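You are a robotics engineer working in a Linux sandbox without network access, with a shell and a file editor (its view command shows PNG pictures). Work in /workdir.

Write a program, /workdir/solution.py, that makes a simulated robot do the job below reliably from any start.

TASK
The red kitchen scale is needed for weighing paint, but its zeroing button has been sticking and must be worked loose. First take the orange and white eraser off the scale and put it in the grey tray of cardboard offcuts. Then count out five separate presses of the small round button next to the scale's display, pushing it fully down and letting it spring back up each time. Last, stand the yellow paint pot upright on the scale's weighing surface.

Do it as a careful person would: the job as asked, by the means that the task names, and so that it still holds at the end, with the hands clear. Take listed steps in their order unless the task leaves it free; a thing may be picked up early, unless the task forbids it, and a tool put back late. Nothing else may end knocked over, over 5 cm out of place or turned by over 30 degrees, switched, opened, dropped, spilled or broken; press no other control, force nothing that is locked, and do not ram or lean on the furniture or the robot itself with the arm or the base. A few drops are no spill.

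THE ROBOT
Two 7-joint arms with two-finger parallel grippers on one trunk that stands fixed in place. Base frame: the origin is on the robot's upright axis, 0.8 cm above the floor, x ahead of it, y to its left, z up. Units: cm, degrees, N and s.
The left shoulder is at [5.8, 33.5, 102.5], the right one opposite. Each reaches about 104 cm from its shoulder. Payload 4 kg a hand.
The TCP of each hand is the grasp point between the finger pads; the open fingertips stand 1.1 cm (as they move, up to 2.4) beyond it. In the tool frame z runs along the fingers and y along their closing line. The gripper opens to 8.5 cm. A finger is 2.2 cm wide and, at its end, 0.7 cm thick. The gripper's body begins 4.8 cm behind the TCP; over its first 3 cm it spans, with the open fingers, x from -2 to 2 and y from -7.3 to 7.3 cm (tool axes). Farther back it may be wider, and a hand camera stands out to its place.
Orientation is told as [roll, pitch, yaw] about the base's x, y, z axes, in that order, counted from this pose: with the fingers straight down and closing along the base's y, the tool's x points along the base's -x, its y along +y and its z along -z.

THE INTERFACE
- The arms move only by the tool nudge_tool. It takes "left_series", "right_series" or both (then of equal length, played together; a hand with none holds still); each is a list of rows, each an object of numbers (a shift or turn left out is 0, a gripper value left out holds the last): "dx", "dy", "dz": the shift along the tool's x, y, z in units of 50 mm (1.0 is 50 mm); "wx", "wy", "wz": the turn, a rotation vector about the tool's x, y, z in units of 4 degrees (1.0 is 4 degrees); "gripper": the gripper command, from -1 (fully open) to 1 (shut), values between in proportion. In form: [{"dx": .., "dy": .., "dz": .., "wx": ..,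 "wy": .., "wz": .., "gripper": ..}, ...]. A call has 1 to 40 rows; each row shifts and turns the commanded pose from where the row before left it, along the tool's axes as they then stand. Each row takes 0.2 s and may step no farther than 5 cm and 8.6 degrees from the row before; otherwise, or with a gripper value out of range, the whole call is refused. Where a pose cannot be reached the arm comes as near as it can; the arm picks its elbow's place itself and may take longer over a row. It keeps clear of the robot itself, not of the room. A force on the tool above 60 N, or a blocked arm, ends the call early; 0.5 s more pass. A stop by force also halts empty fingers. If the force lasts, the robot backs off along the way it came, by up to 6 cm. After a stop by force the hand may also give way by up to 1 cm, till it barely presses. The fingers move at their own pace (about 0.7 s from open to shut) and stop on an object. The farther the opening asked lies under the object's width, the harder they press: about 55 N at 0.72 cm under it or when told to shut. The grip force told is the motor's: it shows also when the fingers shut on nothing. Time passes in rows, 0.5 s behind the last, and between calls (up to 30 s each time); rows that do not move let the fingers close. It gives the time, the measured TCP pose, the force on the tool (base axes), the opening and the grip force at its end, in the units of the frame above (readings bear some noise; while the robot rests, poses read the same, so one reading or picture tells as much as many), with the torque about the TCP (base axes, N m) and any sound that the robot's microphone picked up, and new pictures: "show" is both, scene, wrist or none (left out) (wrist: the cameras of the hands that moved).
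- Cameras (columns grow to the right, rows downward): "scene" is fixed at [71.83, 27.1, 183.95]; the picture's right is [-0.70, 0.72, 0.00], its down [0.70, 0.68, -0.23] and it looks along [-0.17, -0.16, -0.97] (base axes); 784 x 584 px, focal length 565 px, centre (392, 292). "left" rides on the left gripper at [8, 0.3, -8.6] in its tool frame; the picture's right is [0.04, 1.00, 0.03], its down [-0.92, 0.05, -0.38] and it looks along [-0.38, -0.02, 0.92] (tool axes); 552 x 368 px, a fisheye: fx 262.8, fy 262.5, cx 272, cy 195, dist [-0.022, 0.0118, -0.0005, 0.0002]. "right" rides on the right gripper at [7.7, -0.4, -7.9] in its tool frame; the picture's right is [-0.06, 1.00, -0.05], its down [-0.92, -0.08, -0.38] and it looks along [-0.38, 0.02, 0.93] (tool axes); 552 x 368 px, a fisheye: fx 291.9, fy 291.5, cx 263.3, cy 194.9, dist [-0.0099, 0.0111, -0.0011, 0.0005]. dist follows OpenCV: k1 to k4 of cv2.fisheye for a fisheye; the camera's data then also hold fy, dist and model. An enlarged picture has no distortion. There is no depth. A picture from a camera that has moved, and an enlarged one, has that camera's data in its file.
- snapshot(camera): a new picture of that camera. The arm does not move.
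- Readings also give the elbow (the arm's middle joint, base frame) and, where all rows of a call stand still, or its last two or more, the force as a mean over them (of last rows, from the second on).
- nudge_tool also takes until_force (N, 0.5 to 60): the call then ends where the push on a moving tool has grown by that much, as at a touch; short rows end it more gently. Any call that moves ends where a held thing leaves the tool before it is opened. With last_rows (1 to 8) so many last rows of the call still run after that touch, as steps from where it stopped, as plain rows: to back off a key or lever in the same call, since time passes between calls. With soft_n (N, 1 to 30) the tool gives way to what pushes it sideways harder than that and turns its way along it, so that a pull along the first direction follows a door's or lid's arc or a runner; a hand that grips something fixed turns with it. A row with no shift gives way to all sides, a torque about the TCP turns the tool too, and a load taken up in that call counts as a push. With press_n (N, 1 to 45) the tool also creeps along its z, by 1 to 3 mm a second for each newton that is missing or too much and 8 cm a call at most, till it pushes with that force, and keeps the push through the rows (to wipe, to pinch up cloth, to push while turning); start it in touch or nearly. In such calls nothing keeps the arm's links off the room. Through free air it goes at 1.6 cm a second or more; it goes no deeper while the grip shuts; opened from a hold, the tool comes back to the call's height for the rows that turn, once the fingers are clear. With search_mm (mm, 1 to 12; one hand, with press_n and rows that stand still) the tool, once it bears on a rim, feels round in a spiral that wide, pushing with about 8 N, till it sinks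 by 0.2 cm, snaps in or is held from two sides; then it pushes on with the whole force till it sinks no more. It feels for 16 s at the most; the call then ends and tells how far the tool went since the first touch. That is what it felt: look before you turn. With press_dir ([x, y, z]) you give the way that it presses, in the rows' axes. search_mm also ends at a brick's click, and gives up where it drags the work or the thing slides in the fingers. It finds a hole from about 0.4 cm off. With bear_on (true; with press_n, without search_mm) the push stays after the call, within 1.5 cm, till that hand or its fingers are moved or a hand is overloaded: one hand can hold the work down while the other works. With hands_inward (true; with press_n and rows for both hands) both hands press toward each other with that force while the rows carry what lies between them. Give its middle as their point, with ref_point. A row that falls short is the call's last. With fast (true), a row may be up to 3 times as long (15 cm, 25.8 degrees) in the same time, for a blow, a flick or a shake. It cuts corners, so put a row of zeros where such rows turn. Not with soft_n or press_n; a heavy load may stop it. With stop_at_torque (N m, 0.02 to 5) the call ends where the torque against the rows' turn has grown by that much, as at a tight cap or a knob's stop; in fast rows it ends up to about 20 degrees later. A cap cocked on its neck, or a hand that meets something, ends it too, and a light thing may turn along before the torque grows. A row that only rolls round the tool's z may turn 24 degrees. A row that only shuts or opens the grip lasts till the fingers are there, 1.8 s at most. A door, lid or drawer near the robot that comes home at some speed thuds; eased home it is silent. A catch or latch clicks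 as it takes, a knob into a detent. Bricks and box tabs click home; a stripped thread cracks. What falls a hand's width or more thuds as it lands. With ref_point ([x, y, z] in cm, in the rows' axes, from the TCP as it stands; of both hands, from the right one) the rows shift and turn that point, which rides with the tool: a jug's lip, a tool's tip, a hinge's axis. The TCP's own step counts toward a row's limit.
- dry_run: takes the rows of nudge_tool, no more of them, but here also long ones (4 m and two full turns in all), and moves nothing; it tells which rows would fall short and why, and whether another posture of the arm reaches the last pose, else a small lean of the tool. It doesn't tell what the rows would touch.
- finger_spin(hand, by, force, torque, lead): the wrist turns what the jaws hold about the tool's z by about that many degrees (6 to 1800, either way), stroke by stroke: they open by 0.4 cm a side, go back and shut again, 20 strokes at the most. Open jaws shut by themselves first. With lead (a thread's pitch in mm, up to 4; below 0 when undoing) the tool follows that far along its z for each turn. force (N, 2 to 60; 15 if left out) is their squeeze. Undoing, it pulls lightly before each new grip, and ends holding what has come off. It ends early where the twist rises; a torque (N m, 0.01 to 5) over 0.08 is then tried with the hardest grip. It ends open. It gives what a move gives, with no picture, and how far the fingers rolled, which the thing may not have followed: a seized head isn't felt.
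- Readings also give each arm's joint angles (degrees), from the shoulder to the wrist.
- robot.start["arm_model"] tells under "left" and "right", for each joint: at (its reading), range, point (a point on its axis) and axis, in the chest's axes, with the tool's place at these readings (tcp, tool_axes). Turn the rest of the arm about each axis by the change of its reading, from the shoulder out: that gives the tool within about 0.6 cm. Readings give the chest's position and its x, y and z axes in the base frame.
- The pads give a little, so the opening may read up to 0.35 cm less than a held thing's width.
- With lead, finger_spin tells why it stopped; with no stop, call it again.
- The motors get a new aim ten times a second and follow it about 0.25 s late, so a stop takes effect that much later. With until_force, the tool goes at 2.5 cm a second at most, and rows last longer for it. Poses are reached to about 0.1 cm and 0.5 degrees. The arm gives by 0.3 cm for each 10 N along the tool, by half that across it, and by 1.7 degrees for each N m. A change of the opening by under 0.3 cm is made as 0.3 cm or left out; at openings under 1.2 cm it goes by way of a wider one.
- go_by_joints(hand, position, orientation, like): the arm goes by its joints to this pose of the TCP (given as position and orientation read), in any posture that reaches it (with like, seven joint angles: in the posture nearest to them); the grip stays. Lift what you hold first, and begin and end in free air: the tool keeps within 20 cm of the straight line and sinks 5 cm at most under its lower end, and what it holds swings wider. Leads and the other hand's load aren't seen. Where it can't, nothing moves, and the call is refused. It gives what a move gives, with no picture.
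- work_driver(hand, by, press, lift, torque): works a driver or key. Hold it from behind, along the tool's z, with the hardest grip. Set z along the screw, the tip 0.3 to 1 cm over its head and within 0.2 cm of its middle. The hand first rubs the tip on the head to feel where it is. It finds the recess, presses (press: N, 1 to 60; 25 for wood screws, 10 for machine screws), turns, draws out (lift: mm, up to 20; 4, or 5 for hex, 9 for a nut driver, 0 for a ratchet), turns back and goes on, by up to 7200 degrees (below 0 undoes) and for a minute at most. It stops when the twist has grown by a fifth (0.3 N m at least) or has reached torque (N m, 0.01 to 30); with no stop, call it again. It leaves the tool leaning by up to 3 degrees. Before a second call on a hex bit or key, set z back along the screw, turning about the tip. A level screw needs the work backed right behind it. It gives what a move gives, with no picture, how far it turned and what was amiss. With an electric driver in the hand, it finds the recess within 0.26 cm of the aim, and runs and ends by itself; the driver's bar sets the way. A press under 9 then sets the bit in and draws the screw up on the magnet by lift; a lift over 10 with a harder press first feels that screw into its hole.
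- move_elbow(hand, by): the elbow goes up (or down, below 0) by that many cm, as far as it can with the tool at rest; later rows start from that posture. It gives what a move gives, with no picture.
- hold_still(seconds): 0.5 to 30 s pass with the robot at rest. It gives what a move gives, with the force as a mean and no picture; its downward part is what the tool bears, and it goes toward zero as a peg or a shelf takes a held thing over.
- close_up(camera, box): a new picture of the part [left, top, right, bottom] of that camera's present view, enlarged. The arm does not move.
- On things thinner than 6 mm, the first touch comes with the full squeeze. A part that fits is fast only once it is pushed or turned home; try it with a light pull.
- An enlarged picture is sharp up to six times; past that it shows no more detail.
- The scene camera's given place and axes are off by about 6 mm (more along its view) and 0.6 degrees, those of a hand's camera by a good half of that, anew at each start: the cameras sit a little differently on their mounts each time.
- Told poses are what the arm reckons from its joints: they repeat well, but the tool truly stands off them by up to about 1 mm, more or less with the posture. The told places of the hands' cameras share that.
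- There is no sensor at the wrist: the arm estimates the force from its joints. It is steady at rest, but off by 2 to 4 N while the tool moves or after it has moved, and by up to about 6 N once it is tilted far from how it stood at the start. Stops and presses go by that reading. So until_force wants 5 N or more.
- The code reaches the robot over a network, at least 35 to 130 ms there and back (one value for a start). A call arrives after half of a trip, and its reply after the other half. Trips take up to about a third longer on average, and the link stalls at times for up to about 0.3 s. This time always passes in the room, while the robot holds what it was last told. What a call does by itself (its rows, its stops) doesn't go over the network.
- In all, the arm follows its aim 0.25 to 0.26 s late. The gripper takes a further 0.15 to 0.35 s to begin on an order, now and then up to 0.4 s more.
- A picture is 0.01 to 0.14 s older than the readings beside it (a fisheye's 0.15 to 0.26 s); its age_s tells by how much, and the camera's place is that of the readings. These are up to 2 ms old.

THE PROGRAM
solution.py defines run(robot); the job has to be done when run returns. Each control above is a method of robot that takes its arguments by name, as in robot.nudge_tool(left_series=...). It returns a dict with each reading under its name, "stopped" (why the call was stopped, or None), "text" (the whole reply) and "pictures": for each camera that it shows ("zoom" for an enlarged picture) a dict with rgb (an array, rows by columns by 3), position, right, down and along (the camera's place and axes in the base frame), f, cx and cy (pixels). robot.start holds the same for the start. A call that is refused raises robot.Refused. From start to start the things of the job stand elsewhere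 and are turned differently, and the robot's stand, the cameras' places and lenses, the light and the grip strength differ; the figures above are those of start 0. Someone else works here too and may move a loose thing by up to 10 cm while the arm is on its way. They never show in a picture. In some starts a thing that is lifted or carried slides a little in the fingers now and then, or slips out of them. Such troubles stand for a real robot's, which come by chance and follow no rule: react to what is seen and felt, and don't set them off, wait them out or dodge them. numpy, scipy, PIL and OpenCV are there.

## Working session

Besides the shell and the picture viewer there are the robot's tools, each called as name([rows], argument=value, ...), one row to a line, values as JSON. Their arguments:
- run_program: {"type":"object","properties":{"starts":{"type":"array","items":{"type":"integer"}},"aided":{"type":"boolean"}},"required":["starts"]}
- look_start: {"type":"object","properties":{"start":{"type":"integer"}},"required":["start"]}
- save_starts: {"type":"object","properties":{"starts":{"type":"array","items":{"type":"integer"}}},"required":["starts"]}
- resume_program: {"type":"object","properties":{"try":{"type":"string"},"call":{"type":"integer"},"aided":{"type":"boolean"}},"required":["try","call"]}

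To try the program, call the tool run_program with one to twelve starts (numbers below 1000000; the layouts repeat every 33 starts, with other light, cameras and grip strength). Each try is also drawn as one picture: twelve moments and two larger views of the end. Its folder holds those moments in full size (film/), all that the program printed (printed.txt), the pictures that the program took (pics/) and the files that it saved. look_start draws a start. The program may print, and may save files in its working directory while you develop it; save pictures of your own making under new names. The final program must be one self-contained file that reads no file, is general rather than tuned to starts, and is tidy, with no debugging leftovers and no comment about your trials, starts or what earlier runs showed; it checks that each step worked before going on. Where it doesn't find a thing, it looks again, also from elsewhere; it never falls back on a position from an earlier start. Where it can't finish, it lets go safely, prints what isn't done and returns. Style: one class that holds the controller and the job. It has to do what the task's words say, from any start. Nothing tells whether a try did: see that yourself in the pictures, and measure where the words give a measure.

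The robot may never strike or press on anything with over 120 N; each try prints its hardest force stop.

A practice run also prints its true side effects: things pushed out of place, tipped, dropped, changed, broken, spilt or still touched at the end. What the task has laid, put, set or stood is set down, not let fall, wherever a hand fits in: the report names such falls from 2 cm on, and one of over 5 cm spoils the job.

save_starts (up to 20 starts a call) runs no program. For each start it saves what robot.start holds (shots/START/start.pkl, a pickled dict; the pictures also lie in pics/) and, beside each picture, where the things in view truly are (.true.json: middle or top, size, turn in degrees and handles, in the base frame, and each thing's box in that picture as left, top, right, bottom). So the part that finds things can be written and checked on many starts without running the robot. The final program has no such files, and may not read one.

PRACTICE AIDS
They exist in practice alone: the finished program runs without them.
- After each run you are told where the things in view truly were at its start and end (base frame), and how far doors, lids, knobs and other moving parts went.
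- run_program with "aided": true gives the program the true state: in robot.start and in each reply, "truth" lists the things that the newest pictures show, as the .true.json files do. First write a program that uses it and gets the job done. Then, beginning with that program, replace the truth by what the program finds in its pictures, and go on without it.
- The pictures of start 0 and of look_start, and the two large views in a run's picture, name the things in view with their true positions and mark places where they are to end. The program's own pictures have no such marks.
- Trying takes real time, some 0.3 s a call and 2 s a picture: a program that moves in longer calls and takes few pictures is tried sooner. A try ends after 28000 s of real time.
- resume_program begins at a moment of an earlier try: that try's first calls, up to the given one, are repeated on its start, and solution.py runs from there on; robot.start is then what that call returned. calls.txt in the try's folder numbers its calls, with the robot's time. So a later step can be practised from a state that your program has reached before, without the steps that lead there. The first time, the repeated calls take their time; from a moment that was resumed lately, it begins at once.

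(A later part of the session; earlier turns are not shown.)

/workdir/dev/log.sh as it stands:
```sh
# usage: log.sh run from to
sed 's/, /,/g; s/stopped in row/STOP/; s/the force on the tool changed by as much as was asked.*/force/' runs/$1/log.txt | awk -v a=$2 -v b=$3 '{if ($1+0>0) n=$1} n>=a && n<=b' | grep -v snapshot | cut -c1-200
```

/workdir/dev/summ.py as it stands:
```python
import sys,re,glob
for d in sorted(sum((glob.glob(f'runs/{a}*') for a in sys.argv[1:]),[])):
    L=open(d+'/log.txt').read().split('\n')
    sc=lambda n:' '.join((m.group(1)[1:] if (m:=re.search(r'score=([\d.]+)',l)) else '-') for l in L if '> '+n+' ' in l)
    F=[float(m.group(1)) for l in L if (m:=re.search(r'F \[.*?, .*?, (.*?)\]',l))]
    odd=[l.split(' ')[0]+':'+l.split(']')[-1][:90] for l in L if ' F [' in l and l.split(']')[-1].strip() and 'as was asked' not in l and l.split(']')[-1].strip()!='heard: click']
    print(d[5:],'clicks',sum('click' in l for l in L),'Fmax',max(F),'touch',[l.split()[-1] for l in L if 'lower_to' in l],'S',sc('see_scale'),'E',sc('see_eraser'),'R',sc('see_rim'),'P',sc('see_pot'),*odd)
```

run_program(starts=[3,9,5,13,30,21])

```text
start 3: the program ran to its end; ended at 167 s after 102 calls; force stops 0; side effects: none; picture: runs/010_start3/film.png
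truly, at the start (base frame, cm): eraser middle [69.3, 1.1, 83.9], turned -128.0 degrees; offcut tray top [64.5, 32.2, 81.7], turned 3.0 degrees; kitchen scale tare button middle [65.2, -10.8, 83.3], slid to -0.0 (shut 0.0, open 0.2); yellow paint pot middle [73.3, -32.1, 84.5], turned -101.0 degrees; kitchen scale pan top [77.0, -6.2, 83.2], turned -97.0 degrees; cardboard offcut middle [60.1, 29.8, 81.9], turned -9.0 degrees; cardboard offcut middle [60.3, 34.3, 81.9], turned -1.0 degrees; cardboard offcut middle [64.4, 30.0, 81.9], turned -7.0 degrees; offcut tray middle [64.5, 32.2, 83.4], turned 3.0 degrees; cardboard offcut middle [64.6, 34.5, 81.9], turned 5.0 degrees; cardboard offcut middle [68.7, 30.2, 81.9], turned 2.0 degrees
truly, at the end (base frame, cm): eraser middle [64.2, 31.7, 82.7], turned -175.0 degrees; offcut tray top [64.5, 32.2, 81.7], turned 3.0 degrees; kitchen scale tare button middle [65.2, -10.8, 83.3], slid to -0.0 (shut 0.0, open 0.2); yellow paint pot middle [76.3, -7.2, 86.5], turned -85.0 degrees; kitchen scale pan top [77.0, -6.2, 83.2], turned -97.0 degrees; cardboard offcut middle [60.3, 34.3, 81.9], turned -1.0 degrees; cardboard offcut middle [60.1, 29.8, 81.9], turned -9.0 degrees; offcut tray middle [64.5, 32.2, 83.4], turned 3.0 degrees; cardboard offcut middle [64.6, 34.5, 81.9], turned 5.0 degrees; cardboard offcut middle [64.4, 30.0, 81.9], turned -7.0 degrees; cardboard offcut middle [68.7, 30.2, 81.9], turned 2.0 degrees
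truly, parts that move: kitchen scale tare button slides from 0 (shut) to 2 (open) mm: -0 at the start, -0 to 2.1 on the way, -0 at the end; cardboard paddle slides from -7 (shut) to 1 (open) mm: -0.1 at the start, -0.1 to -0.1 on the way, -0.1 at the end; open box crank turns from 0 (shut) to 360 (open) degrees: -0 at the start, -0 to -0 on the way, -0 at the end; coin tipper turns from 0 (shut) to 62 (open) degrees: -0 at the start, -0 to -0 on the way, -0 at the end; coin bank drawer slides from 0 (shut) to 88 (open) mm: 0 at the start, 0 to 0 on the way, 0 at the end; coin bank crank turns from 0 (shut) to 360 (open) degrees: -0 at the start, -0 to -0 on the way, -0 at the end
Done: put the eraser in the tray
Done: press the button five times
Done: stand the paint pot on the scale

start 9: the program ran to its end; ended at 250 s after 154 calls; force stops 0; side effects: none; picture: runs/010_start9/film.png
truly, at the start (base frame, cm): eraser middle [68.7, -2.7, 83.7], turned 142.0 degrees; offcut tray top [64.1, 29.0, 81.5], turned 151.0 degrees; kitchen scale tare button middle [60.6, 0.6, 83.1], slid to -0.0 (shut 0.0, open 0.2); yellow paint pot middle [70.1, -21.7, 84.3], turned -73.0 degrees; kitchen scale pan top [72.8, 3.7, 83.0], turned -104.0 degrees
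truly, at the end (base frame, cm): eraser middle [63.9, 29.4, 82.5], turned -118.0 degrees; offcut tray top [64.1, 29.0, 81.5], turned 151.0 degrees; kitchen scale tare button middle [60.6, 0.6, 83.1], slid to -0.0 (shut 0.0, open 0.2); yellow paint pot middle [72.0, 4.0, 86.2], turned -69.0 degrees; kitchen scale pan top [72.8, 3.7, 83.0], turned -104.0 degrees; cardboard offcut middle [61.6, 32.9, 81.7], turned 150.0 degrees; offcut tray middle [64.1, 29.0, 83.2], turned 151.0 degrees; cardboard offcut middle [62.8, 27.1, 81.7], turned 153.0 degrees; cardboard offcut middle [65.3, 30.9, 81.7], turned 142.0 degrees; cardboard offcut middle [66.6, 25.0, 81.7], turned 147.0 degrees; cardboard offcut middle [69.1, 28.8, 81.7], turned 139.0 degrees
truly, parts that move: kitchen scale tare button slides from 0 (shut) to 2 (open) mm: -0 at the start, -0 to 2.1 on the way, -0 at the end; open box crank turns from 0 (shut) to 360 (open) degrees: -0 at the start, -0 to -0 on the way, -0 at the end; cardboard paddle slides from -7 (shut) to 1 (open) mm: -0.1 at the start, -0.1 to -0.1 on the way, -0.1 at the end; coin bank drawer slides from 0 (shut) to 88 (open) mm: 0 at the start, 0 to 0 on the way, 0 at the end; coin tipper turns from 0 (shut) to 62 (open) degrees: -0 at the start, -0 to -0 on the way, -0 at the end; coin bank crank turns from 0 (shut) to 360 (open) degrees: -0 at the start, -0 to -0 on the way, -0 at the end
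Done: put the eraser in the tray
Done: press the button five times
Done: stand the paint pot on the scale

start 5: the program ran to its end; ended at 221 s after 133 calls; force stops 0; side effects: none; picture: runs/010_start5/film.png
truly, at the start (base frame, cm): eraser middle [69.7, -2.8, 80.1], turned 40.0 degrees; offcut tray top [62.1, 39.1, 78.0], turned -124.0 degrees; kitchen scale tare button middle [53.6, -9.7, 79.6], slid to -0.0 (shut 0.0, open 0.2); yellow paint pot middle [58.3, -27.6, 80.7], turned -100.0 degrees; kitchen scale pan top [63.2, -2.4, 79.5], turned -81.0 degrees; cardboard offcut middle [58.1, 37.0, 78.2], turned -125.0 degrees; kitchen scale middle [61.4, -2.7, 78.5], turned -81.0 degrees; yellow paint lid middle [58.3, -27.6, 83.5], turned -100.0 degrees; cardboard offcut middle [63.7, 37.8, 78.2], turned -121.0 degrees; offcut tray middle [62.1, 39.1, 79.7], turned -124.0 degrees; cardboard offcut middle [60.4, 40.5, 78.2], turned -133.0 degrees; cardboard offcut middle [66.0, 41.2, 78.2], turned -128.0 degrees; cardboard offcut middle [62.7, 43.9, 78.2], turned -135.0 degrees; cardboard strip middle [79.9, -5.1, 87.3], turned -88.0 degrees; open cardboard box middle [82.5, -5.1, 82.4], turned -90.0 degrees; cardboard top panel middle [87.0, 25.9, 77.8], turned -75.0 degrees
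truly, at the end (base frame, cm): eraser middle [62.3, 39.4, 79.0], turned 6.0 degrees; offcut tray top [62.1, 39.1, 78.0], turned -124.0 degrees; kitchen scale tare button middle [53.6, -9.7, 79.6], slid to -0.0 (shut 0.0, open 0.2); yellow paint pot middle [62.1, -3.2, 82.5], turned -77.0 degrees; kitchen scale pan top [63.2, -2.4, 79.5], turned -81.0 degrees; cardboard offcut middle [58.1, 37.0, 78.2], turned -125.0 degrees; offcut tray middle [62.1, 39.1, 79.7], turned -124.0 degrees; cardboard offcut middle [60.4, 40.5, 78.2], turned -133.0 degrees; cardboard offcut middle [63.7, 37.8, 78.2], turned -121.0 degrees; cardboard offcut middle [62.7, 43.9, 78.2], turned -135.0 degrees; cardboard offcut middle [66.0, 41.2, 78.2], turned -128.0 degrees; coin middle [72.2, -54.3, 77.7], turned -71.0 degrees; yellow paint lid middle [62.1, -3.2, 85.4], turned -77.0 degrees
truly, parts that move: kitchen scale tare button slides from 0 (shut) to 2 (open) mm: -0 at the start, -0 to 2.1 on the way, -0 at the end; cardboard paddle slides from -6 (shut) to 1 (open) mm: -0.1 at the start, -0.1 to -0.1 on the way, -0.1 at the end; open box crank turns from 0 (shut) to 360 (open) degrees: -0 at the start, -0 to -0 on the way, -0 at the end; coin bank drawer slides from 0 (shut) to 84 (open) mm: 0 at the start, 0 to 0 on the way, 0 at the end
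Done: put the eraser in the tray
Done: press the button five times
Done: stand the paint pot on the scale

start 13: the program ran to its end; ended at 203 s after 115 calls; force stops 0; side effects: none; picture: runs/010_start13/film.png
truly, at the start (base frame, cm): eraser middle [71.2, 9.0, 85.1], turned -132.0 degrees; offcut tray top [50.1, 36.0, 82.9], turned 75.0 degrees; kitchen scale tare button middle [56.8, 4.6, 84.6], slid to -0.0 (shut 0.0, open 0.2); yellow paint pot middle [66.4, -16.6, 85.8], turned -86.0 degrees; kitchen scale pan top [68.9, 8.6, 84.5], turned -100.0 degrees; yellow paint lid middle [66.4, -16.6, 88.7], turned -86.0 degrees; kitchen scale middle [67.0, 8.9, 83.5], turned -100.0 degrees; cardboard offcut middle [46.8, 32.6, 83.1], turned 71.0 degrees; offcut tray middle [50.1, 36.0, 84.7], turned 75.0 degrees; cardboard offcut middle [51.1, 31.0, 83.1], turned 63.0 degrees; cardboard offcut middle [48.0, 36.8, 83.1], turned 77.0 degrees; cardboard offcut middle [52.2, 35.2, 83.1], turned 65.0 degrees; cardboard offcut middle [53.4, 39.4, 83.1], turned 74.0 degrees
truly, at the end (base frame, cm): eraser middle [50.1, 35.9, 83.9], turned 172.0 degrees; offcut tray top [50.1, 36.0, 82.9], turned 75.0 degrees; kitchen scale tare button middle [56.8, 4.6, 84.6], slid to -0.0 (shut 0.0, open 0.2); yellow paint pot middle [68.5, 8.4, 87.7], turned -67.0 degrees; kitchen scale pan top [68.9, 8.6, 84.5], turned -100.0 degrees; offcut tray middle [50.1, 36.0, 84.7], turned 75.0 degrees; cardboard offcut middle [52.2, 35.2, 83.1], turned 65.0 degrees; cardboard offcut middle [48.0, 36.8, 83.1], turned 77.0 degrees; cardboard offcut middle [53.4, 39.4, 83.1], turned 74.0 degrees; cardboard offcut middle [46.8, 32.6, 83.1], turned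 71.0 degrees; cardboard offcut middle [51.1, 31.0, 83.1], turned 63.0 degrees; yellow paint lid middle [68.5, 8.4, 90.7], turned -67.0 degrees
truly, parts that move: kitchen scale tare button slides from 0 (shut) to 2 (open) mm: -0 at the start, -0 to 2.2 on the way, -0 at the end; open box crank turns from 0 (shut) to 360 (open) degrees: -0 at the start, -0 to -0 on the way, -0 at the end; cardboard paddle slides from -7 (shut) to 1 (open) mm: -0.1 at the start, -0.1 to -0.1 on the way, -0.1 at the end; coin tipper turns from 0 (shut) to 62 (open) degrees: -0 at the start, -0 to -0 on the way, -0 at the end; coin bank drawer slides from 0 (shut) to 88 (open) mm: 0 at the start, 0 to 0 on the way, 0 at the end; coin bank crank turns from 0 (shut) to 360 (open) degrees: -0 at the start, -0 to -0 on the way, -0 at the end
Done: put the eraser in the tray
Done: press the button five times
Done: stand the paint pot on the scale

start 30: the program ran to its end; ended at 193 s after 114 calls; force stops 0; side effects: none; picture: runs/010_start30/film.png
truly, at the start (base frame, cm): eraser middle [61.8, -18.6, 84.9], turned -16.0 degrees; offcut tray top [73.4, 23.1, 82.8], turned -15.0 degrees; kitchen scale tare button middle [54.7, -17.9, 84.4], slid to -0.0 (shut 0.0, open 0.2); yellow paint pot middle [59.4, -37.8, 85.6], turned -109.0 degrees; kitchen scale pan top [65.7, -11.7, 84.3], turned -89.0 degrees; cardboard offcut middle [68.4, 22.1, 83.0], turned -27.0 degrees; yellow paint lid middle [59.4, -37.8, 88.6], turned -109.0 degrees; cardboard offcut middle [70.0, 26.3, 83.0], turned -19.0 degrees; cardboard offcut middle [72.6, 21.0, 83.0], turned -24.0 degrees; offcut tray middle [73.4, 23.1, 84.5], turned -15.0 degrees; kitchen scale middle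 [63.8, -11.8, 83.4], turned -89.0 degrees; cardboard offcut middle [74.1, 25.2, 83.0], turned -12.0 degrees; cardboard offcut middle [76.8, 19.9, 83.0], turned -16.0 degrees
truly, at the end (base frame, cm): eraser middle [73.6, 22.9, 83.8], turned -9.0 degrees; offcut tray top [73.4, 23.1, 82.8], turned -15.0 degrees; kitchen scale tare button middle [54.7, -17.9, 84.4], slid to -0.0 (shut 0.0, open 0.2); yellow paint pot middle [65.0, -11.3, 87.6], turned -84.0 degrees; kitchen scale pan top [65.7, -11.7, 84.3], turned -89.0 degrees; yellow paint lid middle [65.0, -11.3, 90.5], turned -84.0 degrees; cardboard offcut middle [70.0, 26.3, 83.0], turned -19.0 degrees; cardboard offcut middle [68.4, 22.1, 83.0], turned -27.0 degrees; offcut tray middle [73.4, 23.1, 84.5], turned -15.0 degrees; cardboard offcut middle [74.2, 25.3, 83.0], turned -13.0 degrees; cardboard offcut middle [72.6, 21.0, 83.0], turned -24.0 degrees; kitchen scale middle [63.8, -11.8, 83.4], turned -89.0 degrees; glue tip cap middle [79.0, -41.8, 82.9], turned 41.0 degrees
truly, parts that move: kitchen scale tare button slides from 0 (shut) to 2 (open) mm: -0 at the start, -0 to 2.2 on the way, -0 at the end; open box crank turns from 0 (shut) to 360 (open) degrees: -0 at the start, -0 to -0 on the way, -0 at the end; cardboard paddle slides from -7 (shut) to 1 (open) mm: -0.1 at the start, -0.1 to -0.1 on the way, -0.1 at the end; coin tipper turns from 0 (shut) to 62 (open) degrees: -0 at the start, -0 to -0 on the way, -0 at the end; coin bank drawer slides from 0 (shut) to 88 (open) mm: 0 at the start, 0 to 0 on the way, 0 at the end; push rod slides from -1 (shut) to 26 (open) mm: -0.1 at the start, -0.1 to -0.1 on the way, -0.1 at the end
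Done: put the eraser in the tray
Done: press the button five times
Done: stand the paint pot on the scale

start 21: the program ran to its end; ended at 294 s after 166 calls; force stops 0; side effects: none; picture: runs/010_start21/film.png
truly, at the start (base frame, cm): eraser middle [72.3, 12.5, 80.0], turned -85.0 degrees; offcut tray top [56.0, 60.7, 78.0], turned 103.0 degrees; kitchen scale tare button middle [56.6, 7.4, 79.5], slid to -0.0 (shut 0.0, open 0.2); yellow paint pot middle [67.9, -14.0, 80.6], turned -81.0 degrees; kitchen scale pan top [68.2, 10.6, 79.4], turned -102.0 degrees; cardboard offcut middle [54.8, 56.4, 78.2], turned 99.0 degrees; kitchen scale middle [66.4, 11.0, 78.5], turned -102.0 degrees; yellow paint lid middle [67.9, -14.0, 83.5], turned -81.0 degrees; cardboard offcut middle [59.1, 57.1, 78.2], turned 92.0 degrees; offcut tray middle [56.0, 60.7, 79.6], turned 103.0 degrees; cardboard offcut middle [53.9, 60.4, 78.2], turned 106.0 degrees
truly, at the end (base frame, cm): eraser middle [57.0, 61.3, 78.9], turned 11.0 degrees; offcut tray top [56.0, 60.7, 78.0], turned 103.0 degrees; kitchen scale tare button middle [56.6, 7.4, 79.5], slid to -0.0 (shut 0.0, open 0.2); yellow paint pot middle [67.9, 9.9, 82.5], turned -62.0 degrees; kitchen scale pan top [68.2, 10.6, 79.4], turned -102.0 degrees; cardboard offcut middle [54.8, 56.4, 78.2], turned 99.0 degrees; cardboard offcut middle [59.1, 57.1, 78.2], turned 92.0 degrees; offcut tray middle [56.0, 60.7, 79.6], turned 103.0 degrees; yellow paint lid middle [67.9, 9.9, 85.3], turned -62.0 degrees; cardboard offcut middle [53.9, 60.4, 78.1], turned 106.0 degrees; cardboard offcut middle [58.1, 61.1, 78.1], turned 94.0 degrees; glue tip cap middle [77.2, -25.6, 78.1], turned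 122.0 degrees; cardboard offcut middle [57.2, 65.1, 78.2], turned 102.0 degrees; kitchen scale middle [66.4, 11.0, 78.5], turned -102.0 degrees
truly, parts that move: kitchen scale tare button slides from 0 (shut) to 2 (open) mm: -0 at the start, -0 to 2 on the way, -0 at the end; open box crank turns from 0 (shut) to 360 (open) degrees: -0 at the start, -0 to -0 on the way, -0 at the end; cardboard paddle slides from -6 (shut) to 1 (open) mm: -0.1 at the start, -0.1 to -0.1 on the way, -0.1 at the end; coin tipper turns from 0 (shut) to 62 (open) degrees: -0 at the start, -0 to -0 on the way, -0 at the end; coin bank drawer slides from 0 (shut) to 84 (open) mm: 0 at the start, 0 to 0 on the way, 0 at the end; push rod slides from -1 (shut) to 25 (open) mm: -0.1 at the start, -0.1 to -0.1 on the way, -0.1 at the end
Done: put the eraser in the tray
Done: press the button five times
Done: stand the paint pot on the scale
```

```bash
cd /workdir && python3 dev/summ.py 010 | cut -c1-900; grep -h "go_by" runs/010*/log.txt | tr '\n' ' '; for s in 3 9 5 13 30 21; do echo; echo $s $(grep -E "tray_in_place|has_moved" runs/010_start$s/log.txt | awk '{print $2,$3}'); done
```

```text
010_start13 clicks 5 Fmax 12.9 touch ['-0.06', '-0.04', 'None', '0.37'] S .83 .75 .80 .89 .76 .85 .82 .86 E .46 .26 .44 .38 .31 .40 .45 .46 .39 R .73 .67 .67 .70 P .86 .89 .85 .81 .50 .81
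010_start21 clicks 5 Fmax 45.1 touch ['0.39', '-0.04', 'None', '3.22', '0.27', '0.15'] S .81 .74 .64 .80 .56 .84 .83 .81 .62 .85 E .43 .24 .28 .26 .36 .28 .28 .30 .37 R .68 .74 .74 .75 P .82 .88 .88 .83 .67 .86 .87 .84 .66 .88 .88 .83 .68 .90 23: stopped in row 10 (left hand): the held thing left the tool; the commanded pose is now th 133: right hand out of reach, approached as far as the arm can: row 5 (row 5: joint 1 at its e 134: right hand out of reach, approached as far as the arm can: row 2 (row 2: joint 1 at its e 135: right hand out of reach, approached as far as the arm can: row 2 (row 2: joint 1 at its e 136: right hand out of reach, approached as far as the arm can: row 2 (row 2: joint 1 at its e
010_start3 clicks 5 Fmax 17.3 touch ['0.14', 'None', '0.09'] S .78 .57 .64 - .80 .50 .83 E .39 .36 .36 .26 .36 R .71 .70 - .71 P .86 .87 .88 .84 .53 .89 34: right hand out of reach, approached as far as the arm can: row 12 (row 12: joint 1 at its 35: right hand out of reach, approached as far as the arm can: row 1 (row 1: joint 1 at its e 36: right hand out of reach, approached as far as the arm can: row 1 (row 1: joint 1 at its e 39: right hand out of reach, approached as far as the arm can: row 2 (row 2: joint 1 at its e 40: right hand out of reach, approached as far as the arm can: row 6 (row 6: joint 1 at its e 70: right hand out of reach, approached as far as the arm can: row 3 (row 3: joint 1 at its e 72: right hand out of reach, approached as far as the arm can: row 2 (row 2: joint 1 at its e 91: right hand out of reach, approached as far as the arm can: row 6 (row 6: joint 1 at i
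010_start30 clicks 5 Fmax 16.0 touch ['-0.38', '0.02', 'None', '0.14'] S .82 .58 .67 .83 .64 .84 .61 .84 E .44 .41 .41 .21 .33 .41 .41 .28 .34 R .74 .71 .72 .73 P .83 .88 .85 .81 .55 .89
010_start5 clicks 5 Fmax 17.2 touch ['0.10', '-0.01', '0.03', 'None', '0.02'] S .82 .62 .83 .89 .75 .46 .86 .58 .86 E .42 .43 .44 .25 .36 .42 .37 .27 .41 .40 .31 .19 .37 R .71 .70 .71 .70 .69 P .81 .87 .85 .83 .61 .89 39: stopped in row 9 (left hand): the held thing left the tool; the commanded pose is now the 125: right hand out of reach, approached as far as the arm can: row 6 (row 6: joint 1 at its e 130: right hand out of reach, approached as far as the arm can: row 5 (row 5: joint 1 at its e
010_start9 clicks 5 Fmax 20.9 touch ['0.52', 'None', '0.12', '2.00', '0.05'] S .82 .69 .84 .81 .76 .83 .80 .83 .82 .85 E .51 .47 .44 .40 .49 .45 .39 .39 R .71 .71 .69 .72 P .84 .88 .84 .84 .74 .88 .83 .82 .74 .87 .81 .78 .62 .85 104: right hand out of reach, approached as far as the arm can: row 3 (row 3: joint 1 at its e 105: right hand out of reach, approached as far as the arm can: row 2 (row 2: joint 1 at its e 124: right hand out of reach, approached as far as the arm can: row 6 (row 6: joint 1 at its e 125: right hand out of reach, approached as far as the arm can: row 2 (row 2: joint 1 at its e 129: right hand out of reach, approached as far as the arm can: row 3 (row 3: joint 1 at its e 130: right hand out of reach, approached as far as the arm can: row 2 (row 2: joint 1 at its e 131: right hand out of reach, approached as far as the arm can: row 1 (row 1: joint 1 at its e 132: r
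1 go_by_joints [-88.5, 25.8, -77.7, 88.9, -22.4, 66.2, 74.4] 3 go_by_joints [87.7, -43.6, 75.2, 92.2, 6.9, 61.9, 48.5] 1 go_by_joints [-85.9, 29.0, -72.8, 99.7, -23.5, 55.5, 82.6] 3 go_by_joints [90.9, -55.9, 72.7, 102.9, 24.0, 54.3, 38.6] 1 go_by_joints [-88.3, 28.2, -78.0, 93.9, -20.7, 60.7, 76.1] 3 go_by_joints [88.2, -46.9, 75.6, 97.3, 10.7, 57.5, 47.3] 1 go_by_joints [-88.6, 26.9, -77.8, 91.8, -22.0, 63.2, 75.9] 3 go_by_joints [87.8, -44.6, 76.4, 94.6, 7.5, 59.9, 49.4] 1 go_by_joints [-86.9, 29.1, -74.5, 98.5, -22.7, 56.3, 81.4] 3 go_by_joints [90.3, -53.8, 73.3, 101.6, 20.9, 55.0, 40.3] 1 go_by_joints [-88.3, 26.7, -77.5, 91.2, -21.9, 63.9, 75.6] 3 go_by_joints [88.0, -44.7, 76.0, 94.3, 7.8, 60.2, 49.0] 
3 has_moved False tray_in_place True has_moved False

9 has_moved False tray_in_place True has_moved False has_moved False has_moved False

5 has_moved True has_moved False has_moved False tray_in_place True has_moved False

13 has_moved True has_moved False tray_in_place True has_moved False

30 has_moved True has_moved False tray_in_place True has_moved False

21 has_moved False has_moved False tray_in_place True has_moved False has_moved False has_moved False
```

```bash
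cd /workdir && for s in 5 13 30; do echo == $s; grep -E "see_eraser|has_moved|lower_to|STOP|held thing" runs/010_start$s/log.txt | head -12 | cut -c1-120; done; sh dev/log.sh 010_start21 21 28 | cut -c1-150; sh dev/log.sh 010_start21 128 142 | cut -c1-150; grep -n "45.1" runs/010_start21/log.txt | cut -c1-150
```

```text
== 5
   > see_eraser {xy=[69.78, -3.23] yaw=39.29 length=3.72 width=2.50 fill=0.91 score=0.42 foot=79.43}
   > see_eraser {xy=[69.83, -2.94] yaw=38.66 length=3.78 width=2.35 fill=0.93 score=0.43 foot=79.43}
   > see_eraser {xy=[69.81, -2.91] yaw=39.29 length=3.80 width=2.40 fill=0.93 score=0.44 foot=79.43}
   > lower_to_touch 0.10
   > see_eraser {xy=[63.49, -1.4] yaw=27.65 length=3.48 width=1.33 fill=0.76 score=0.25 foot=79.53}
   > has_moved True
   > see_eraser {xy=[63.61, -0.22] yaw=38.66 length=3.52 width=2.25 fill=0.89 score=0.36 foot=79.53}
   > see_eraser {xy=[63.31, -0.07] yaw=38.66 length=3.68 width=2.24 fill=0.93 score=0.42 foot=79.53}
   > see_eraser {xy=[63.33, -0.09] yaw=38.66 length=3.76 width=2.33 fill=0.88 score=0.37 foot=79.53}
   > lower_to_touch -0.01
   > see_eraser {xy=[63.37, -0.05] yaw=36.87 length=3.75 width=2.36 fill=0.78 score=0.27 foot=79.53}
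   > has_moved False
== 13
   > see_eraser {xy=[71.55, 9.12] yaw=45.00 length=3.89 width=2.30 fill=0.94 score=0.46 foot=84.57}
   > see_eraser {xy=[71.53, 9.14] yaw=48.37 length=3.95 width=2.63 fill=0.92 score=0.26 foot=84.57}
   > see_eraser {xy=[71.54, 9.22] yaw=47.12 length=4.07 width=2.49 fill=0.94 score=0.44 foot=84.57}
   > lower_to_touch -0.06
   > see_eraser {xy=[66.9, 13.67] yaw=47.73 length=4.03 width=2.47 fill=0.94 score=0.38 foot=84.51}
   > has_moved True
   > see_eraser {xy=[67.08, 13.14] yaw=48.37 length=3.79 width=2.73 fill=0.91 score=0.31 foot=84.51}
   > see_eraser {xy=[67.08, 13.57] yaw=47.73 length=4.01 width=2.47 fill=0.94 score=0.40 foot=84.51}
   > see_eraser {xy=[67.11, 13.55] yaw=47.73 length=4.06 width=2.48 fill=0.94 score=0.45 foot=84.51}
   > lower_to_touch -0.04
   > see_eraser {xy=[67.01, 13.57] yaw=45.00 length=4.00 width=2.47 fill=0.82 score=0.46 foot=84.47}
   > has_moved False
== 30
   > see_eraser {xy=[61.68, -18.09] yaw=-16.70 length=3.75 width=2.37 fill=0.88 score=0.44 foot=84.72}
   > see_eraser {xy=[61.55, -18.86] yaw=-14.74 length=3.79 width=2.31 fill=0.93 score=0.41 foot=84.72}
   > see_eraser {xy=[61.48, -18.9] yaw=-15.26 length=3.82 width=2.30 fill=0.93 score=0.41 foot=84.72}
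   > lower_to_touch -0.38
   > see_eraser {xy=[65.12, -11.16] yaw=-14.62 length=4.08 width=2.68 fill=0.78 score=0.21 foot=84.34}
   > has_moved True
   > see_eraser {xy=[66.37, -11.48] yaw=-15.95 length=3.89 width=2.42 fill=0.88 score=0.33 foot=84.34}
   > see_eraser {xy=[66.33, -11.68] yaw=-15.52 length=3.84 width=2.33 fill=0.93 score=0.41 foot=84.34}
   > see_eraser {xy=[66.38, -11.68] yaw=-15.26 length=3.83 width=2.31 fill=0.93 score=0.41 foot=84.34}
   > lower_to_touch 0.02
   > see_eraser {xy=[66.3, -11.65] yaw=-15.26 length=4.03 width=2.38 fill=0.93 score=0.28 foot=84.36}
   > has_moved False
21 45.8 l 2 [72.48,13.07,82.07] [0,10,95] F [0.4,0.2,0.6] o 2.24 27.6 j [0,69,-44,42,33,74,58]
22 47.7 l 6 [72.58,13.14,85.34] [0,10,95] F [-0.4,0.4,-0.3] o 2.24 28.0 j [1,67,-44,40,32,78,59]
23 50.2 l 22 [65.07,34.67,85.34] [0,10,138] F [0.8,0.2,1.2] o 0.0 20.5 j [-25,49,-37,79,26,53,28] STOP 10 (left hand): the held thing left the tool; t
24 52.0 l 6 [65.06,34.65,91.63] [0,10,138] F [-0.8,0.6,-0.3] o 0.0 20.1 j [-25,45,-39,74,23,61,30]
25 54.0 l 2 [65.09,34.63,91.57] [0,10,138] F [-1.1,0.3,-0.2] o 8.51 0.1 j [-25,45,-39,74,23,61,30]
26 56.5 l 9 [62.11,34.57,99.48] [0,12,-179] F [0.6,0.5,-0.4] o 8.51 0.1 j [-18,31,-27,79,16,62,-12]
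   > see_eraser {xy=[68.33,30.2] yaw=-73.30 length=3.75 width=2.27 fill=0.88 score=0.36 foot=77.61}
   > see_scale {xy=[66.6,11.23] yaw=-12.53 length=22.77 width=17.78 fill=0.90 score=0.80}
28 59.4 l 10 [53.67,59.71,99.53] [0,12,-151] F [0.2,-0.7,1.0] o 8.51 0.1 j [-42,28,-19,83,11,59,-8]
128 224.0 r 6 [68.29,-14.13,84.78] [0,20,-163] F [1.0,-0.5,-2.2] o 5.72 16.4 j [170,-52,135,84,53,44,-35]
129 226.3 r 8 [68.21,-11.11,84.71] [0,20,-161] F [1.4,-0.3,-1.1] o 5.72 16.0 j [173,-53,134,82,54,45,-35]
130 228.5 r 8 [68.23,-8.18,84.72] [0,20,-158] F [1.1,0.0,-1.6] o 5.72 15.8 j [176,-55,132,79,55,48,-36]
131 230.7 r 8 [68.06,-5.12,84.75] [0,20,-156] F [2.1,-0.2,-1.0] o 5.72 15.2 j [176,-60,123,77,64,53,-38]
132 232.9 r 8 [68.12,-2.2,84.72] [0,20,-154] F [1.7,-2.0,-0.5] o 5.72 16.4 j [175,-68,108,74,77,65,-41]
133 234.6 r 8 [68.03,-0.91,84.77] [0,20,-153] F [1.0,-0.6,-0.6] o 5.72 16.5 j [176,-77,94,72,89,76,-42] right hand out of reach,approached as far as t
134 235.6 r 10 [68.03,-0.92,84.81] [0,20,-153] F [0.9,-0.8,-0.6] o 5.72 15.8 j [176,-76,94,72,89,75,-42] right hand out of reach,approached as far as 
135 236.6 r 13 [68.11,-0.89,84.74] [-1,21,-153] F [1.2,-0.8,-0.9] o 5.72 16.1 j [175,-76,94,73,89,74,-42] right hand out of reach,approached as far as
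136 237.7 r 24 [68.24,-0.97,84.79] [-1,21,-154] F [0.8,-0.8,-1.0] o 5.72 16.6 j [175,-76,94,73,89,74,-43] right hand out of reach,approached as far as
137 240.7 r 12 [68.04,-5.11,84.79] [-1,21,-154] F [0.3,1.1,-0.2] o 5.72 16.5 j [169,-76,94,78,89,73,-42]
138 242.9 r 8 [68.01,-5.1,82.08] [-1,21,-154] F [0.4,-0.1,0.5] o 5.72 16.6 j [169,-78,96,79,91,71,-44]
139 245.8 r 12 [68.12,-5.02,81.17] [0,21,-154] F [0.3,-0.7,1.1] o 5.72 16.0 j [170,-78,96,79,91,70,-44] STOP 12 (right hand): force
   > lower_to_touch 0.27
140 247.3 r 2 [68.0,-5.05,81.18] [0,21,-154] F [1.1,-0.6,0.4] o 8.51 0.0 j [169,-78,96,80,91,70,-44]
141 249.5 r 8 [68.02,-5.07,91.57] [0,21,-154] F [1.2,-0.2,0.0] o 8.51 0.1 j [170,-70,91,74,83,78,-38]
142 251.3 r 6 [65.5,-6.31,99.21] [0,12,-155] F [0.7,0.9,0.6] o 8.51 0.1 j [175,-64,90,60,73,93,-32]
124:94 169.1 l 4 [56.79, 7.56, 81.79] [0, 1, 153] F [-2.6, 1.9, 45.1] o 0.0 17.7 j [12, 51, -28, 78, 26, 56, -19]
```

```bash
cd /workdir && sh dev/log.sh 010_start21 54 118 | grep " F " | awk '{print $1,$5,$8,$14,$15}' | paste - - - | cut -c1-200; sh dev/log.sh 010_start21 30 52 | grep -E "see_rim|see_eraser|lower|STOP" | cut -c1-110
```

```text
54 [63.45,12.24,99.31] [-0.3,-0.8,-0.4]  	56 [63.44,12.23,99.31] [-0.4,-1.0,-0.4]  	57 [57.15,7.63,91.48] [-0.6,0.7,0.9]  
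58 [57.14,7.63,86.61] [-0.3,0.3,0.1]  	60 [57.0,7.51,82.86] [0.4,0.5,1.1]  	61 [56.97,7.5,82.05] [-0.5,-0.1,3.2]  
62 [56.97,7.5,82.04] [-1.6,0.4,6.5]  	63 [56.97,7.5,82.02] [-2.4,1.1,9.4]  	64 [56.98,7.51,82.0] [-1.7,1.5,12.2]  
65 [56.98,7.51,81.96] [-2.2,0.9,15.7]  	66 [56.95,7.5,81.89] [-1.7,1.6,18.8] heard: click	67 [56.95,7.5,81.85] [-2.8,2.3,21.8]  
68 [56.95,7.51,81.84] [-1.3,1.2,23.2]  	69 [56.97,7.51,81.83] [-2.3,2.0,26.5]  	70 [56.96,7.5,81.81] [-1.9,2.6,29.5]  
71 [56.96,7.51,81.8] [-2.1,1.9,32.3]  	72 [56.96,7.51,81.8] [-3.5,2.9,37.2]  	73 [56.95,7.51,81.8] [-2.5,2.5,39.9]  
74 [56.99,7.51,82.79] [0.3,1.1,-0.3]  	75 [57.0,7.52,82.91] [0.4,0.7,0.0]  	76 [56.86,7.56,81.77] [-4.3,3.8,30.2] heard: click
77 [56.85,7.56,81.77] [-4.6,3.1,33.4]  	78 [56.85,7.57,81.77] [-3.7,2.3,35.7]  	79 [56.84,7.56,81.77] [-3.0,3.0,38.5]  
80 [56.84,7.57,81.77] [-3.3,2.2,41.4]  	81 [57.05,7.48,82.83] [-0.2,0.3,-0.9]  	82 [56.95,7.47,82.92] [-0.2,0.9,-0.5]  
83 [56.83,7.55,81.77] [-3.9,3.5,31.0] heard: click	84 [56.83,7.55,81.77] [-4.7,4.0,33.9]  	85 [56.82,7.55,81.77] [-3.7,3.7,36.5]  
86 [56.81,7.56,81.77] [-2.3,3.0,38.9]  	87 [56.81,7.55,81.77] [-3.8,3.9,43.7]  	88 [56.99,7.5,82.87] [0.3,-0.1,0.3]  
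89 [56.99,7.5,82.86] [0.3,-0.1,0.3]  	90 [56.81,7.55,81.79] [-5.1,3.4,34.5] heard: click	91 [56.8,7.55,81.79] [-3.6,2.5,36.8]  
92 [56.79,7.56,81.79] [-2.5,1.7,39.4]  	93 [56.79,7.56,81.79] [-3.4,2.4,42.6]  	94 [56.79,7.56,81.79] [-2.6,1.9,45.1]  
95 [57.05,7.46,82.82] [0.3,0.1,0.6]  	96 [56.93,7.56,82.82] [0.2,0.1,1.2]  	97 [56.77,7.58,81.78] [-3.4,4.9,33.6] heard: click
98 [56.77,7.58,81.78] [-3.6,4.1,36.5]  	99 [56.76,7.58,81.78] [-2.8,3.7,40.7]  	100 [56.76,7.59,81.78] [-3.1,3.0,43.6]  
101 [56.98,7.49,82.78] [0.0,0.0,0.3]  	102 [56.99,7.53,91.61] [0.1,0.4,-0.4]  	103 [56.99,7.53,91.6] [0.3,0.7,-0.3]  
104 [51.13,37.06,110.9] [-0.5,0.2,-0.5]  	105 [64.39,-14.89,99.41] [1.1,0.0,0.3]  	107 [67.81,-13.94,89.99] [0.9,-0.3,0.3]  
109 [68.04,-13.89,86.33] [0.2,0.3,0.8]  	111 [68.21,-14.04,80.94] [0.6,0.3,2.2]  	113 [68.23,-14.01,80.99] [0.9,0.5,1.9]  
114 [68.2,-14.05,84.66] [1.3,-0.2,-1.5]  	115 [68.21,-14.05,84.67] [1.3,-0.2,-1.4]  	116 [68.29,-14.07,84.12] [0.6,-1.0,1.0] STOP 5
117 [68.29,-14.06,84.13] [1.0,-0.6,0.7]  	118 [68.19,-14.02,91.61] [1.8,-0.8,-0.4]  	
   > see_eraser {xy=[68.12,30.66] yaw=-73.44 length=3.87 width=2.22 fill=0.78 score=0.28 foot=77.61}
   > see_eraser {xy=[68.06,30.82] yaw=-73.44 length=3.90 width=2.26 fill=0.90 score=0.28 foot=77.61}
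38 76.2 l 32 [68.05,30.84,79.71] [0,0,106] F [0.3,-0.4,1.9] o 4.64 0.0 j [-13,61,-36,63,34,66,52] STOP 13 (lef
   > lower_to_touch -0.04
   > see_eraser {xy=[68.1,30.76] yaw=-72.90 length=4.04 width=2.36 fill=0.92 score=0.30 foot=77.57}
   > lower_to_touch None
   > see_eraser {xy=[56.87,61.52] yaw=9.46 length=3.75 width=2.22 fill=0.87 score=0.37 foot=77.57}
```

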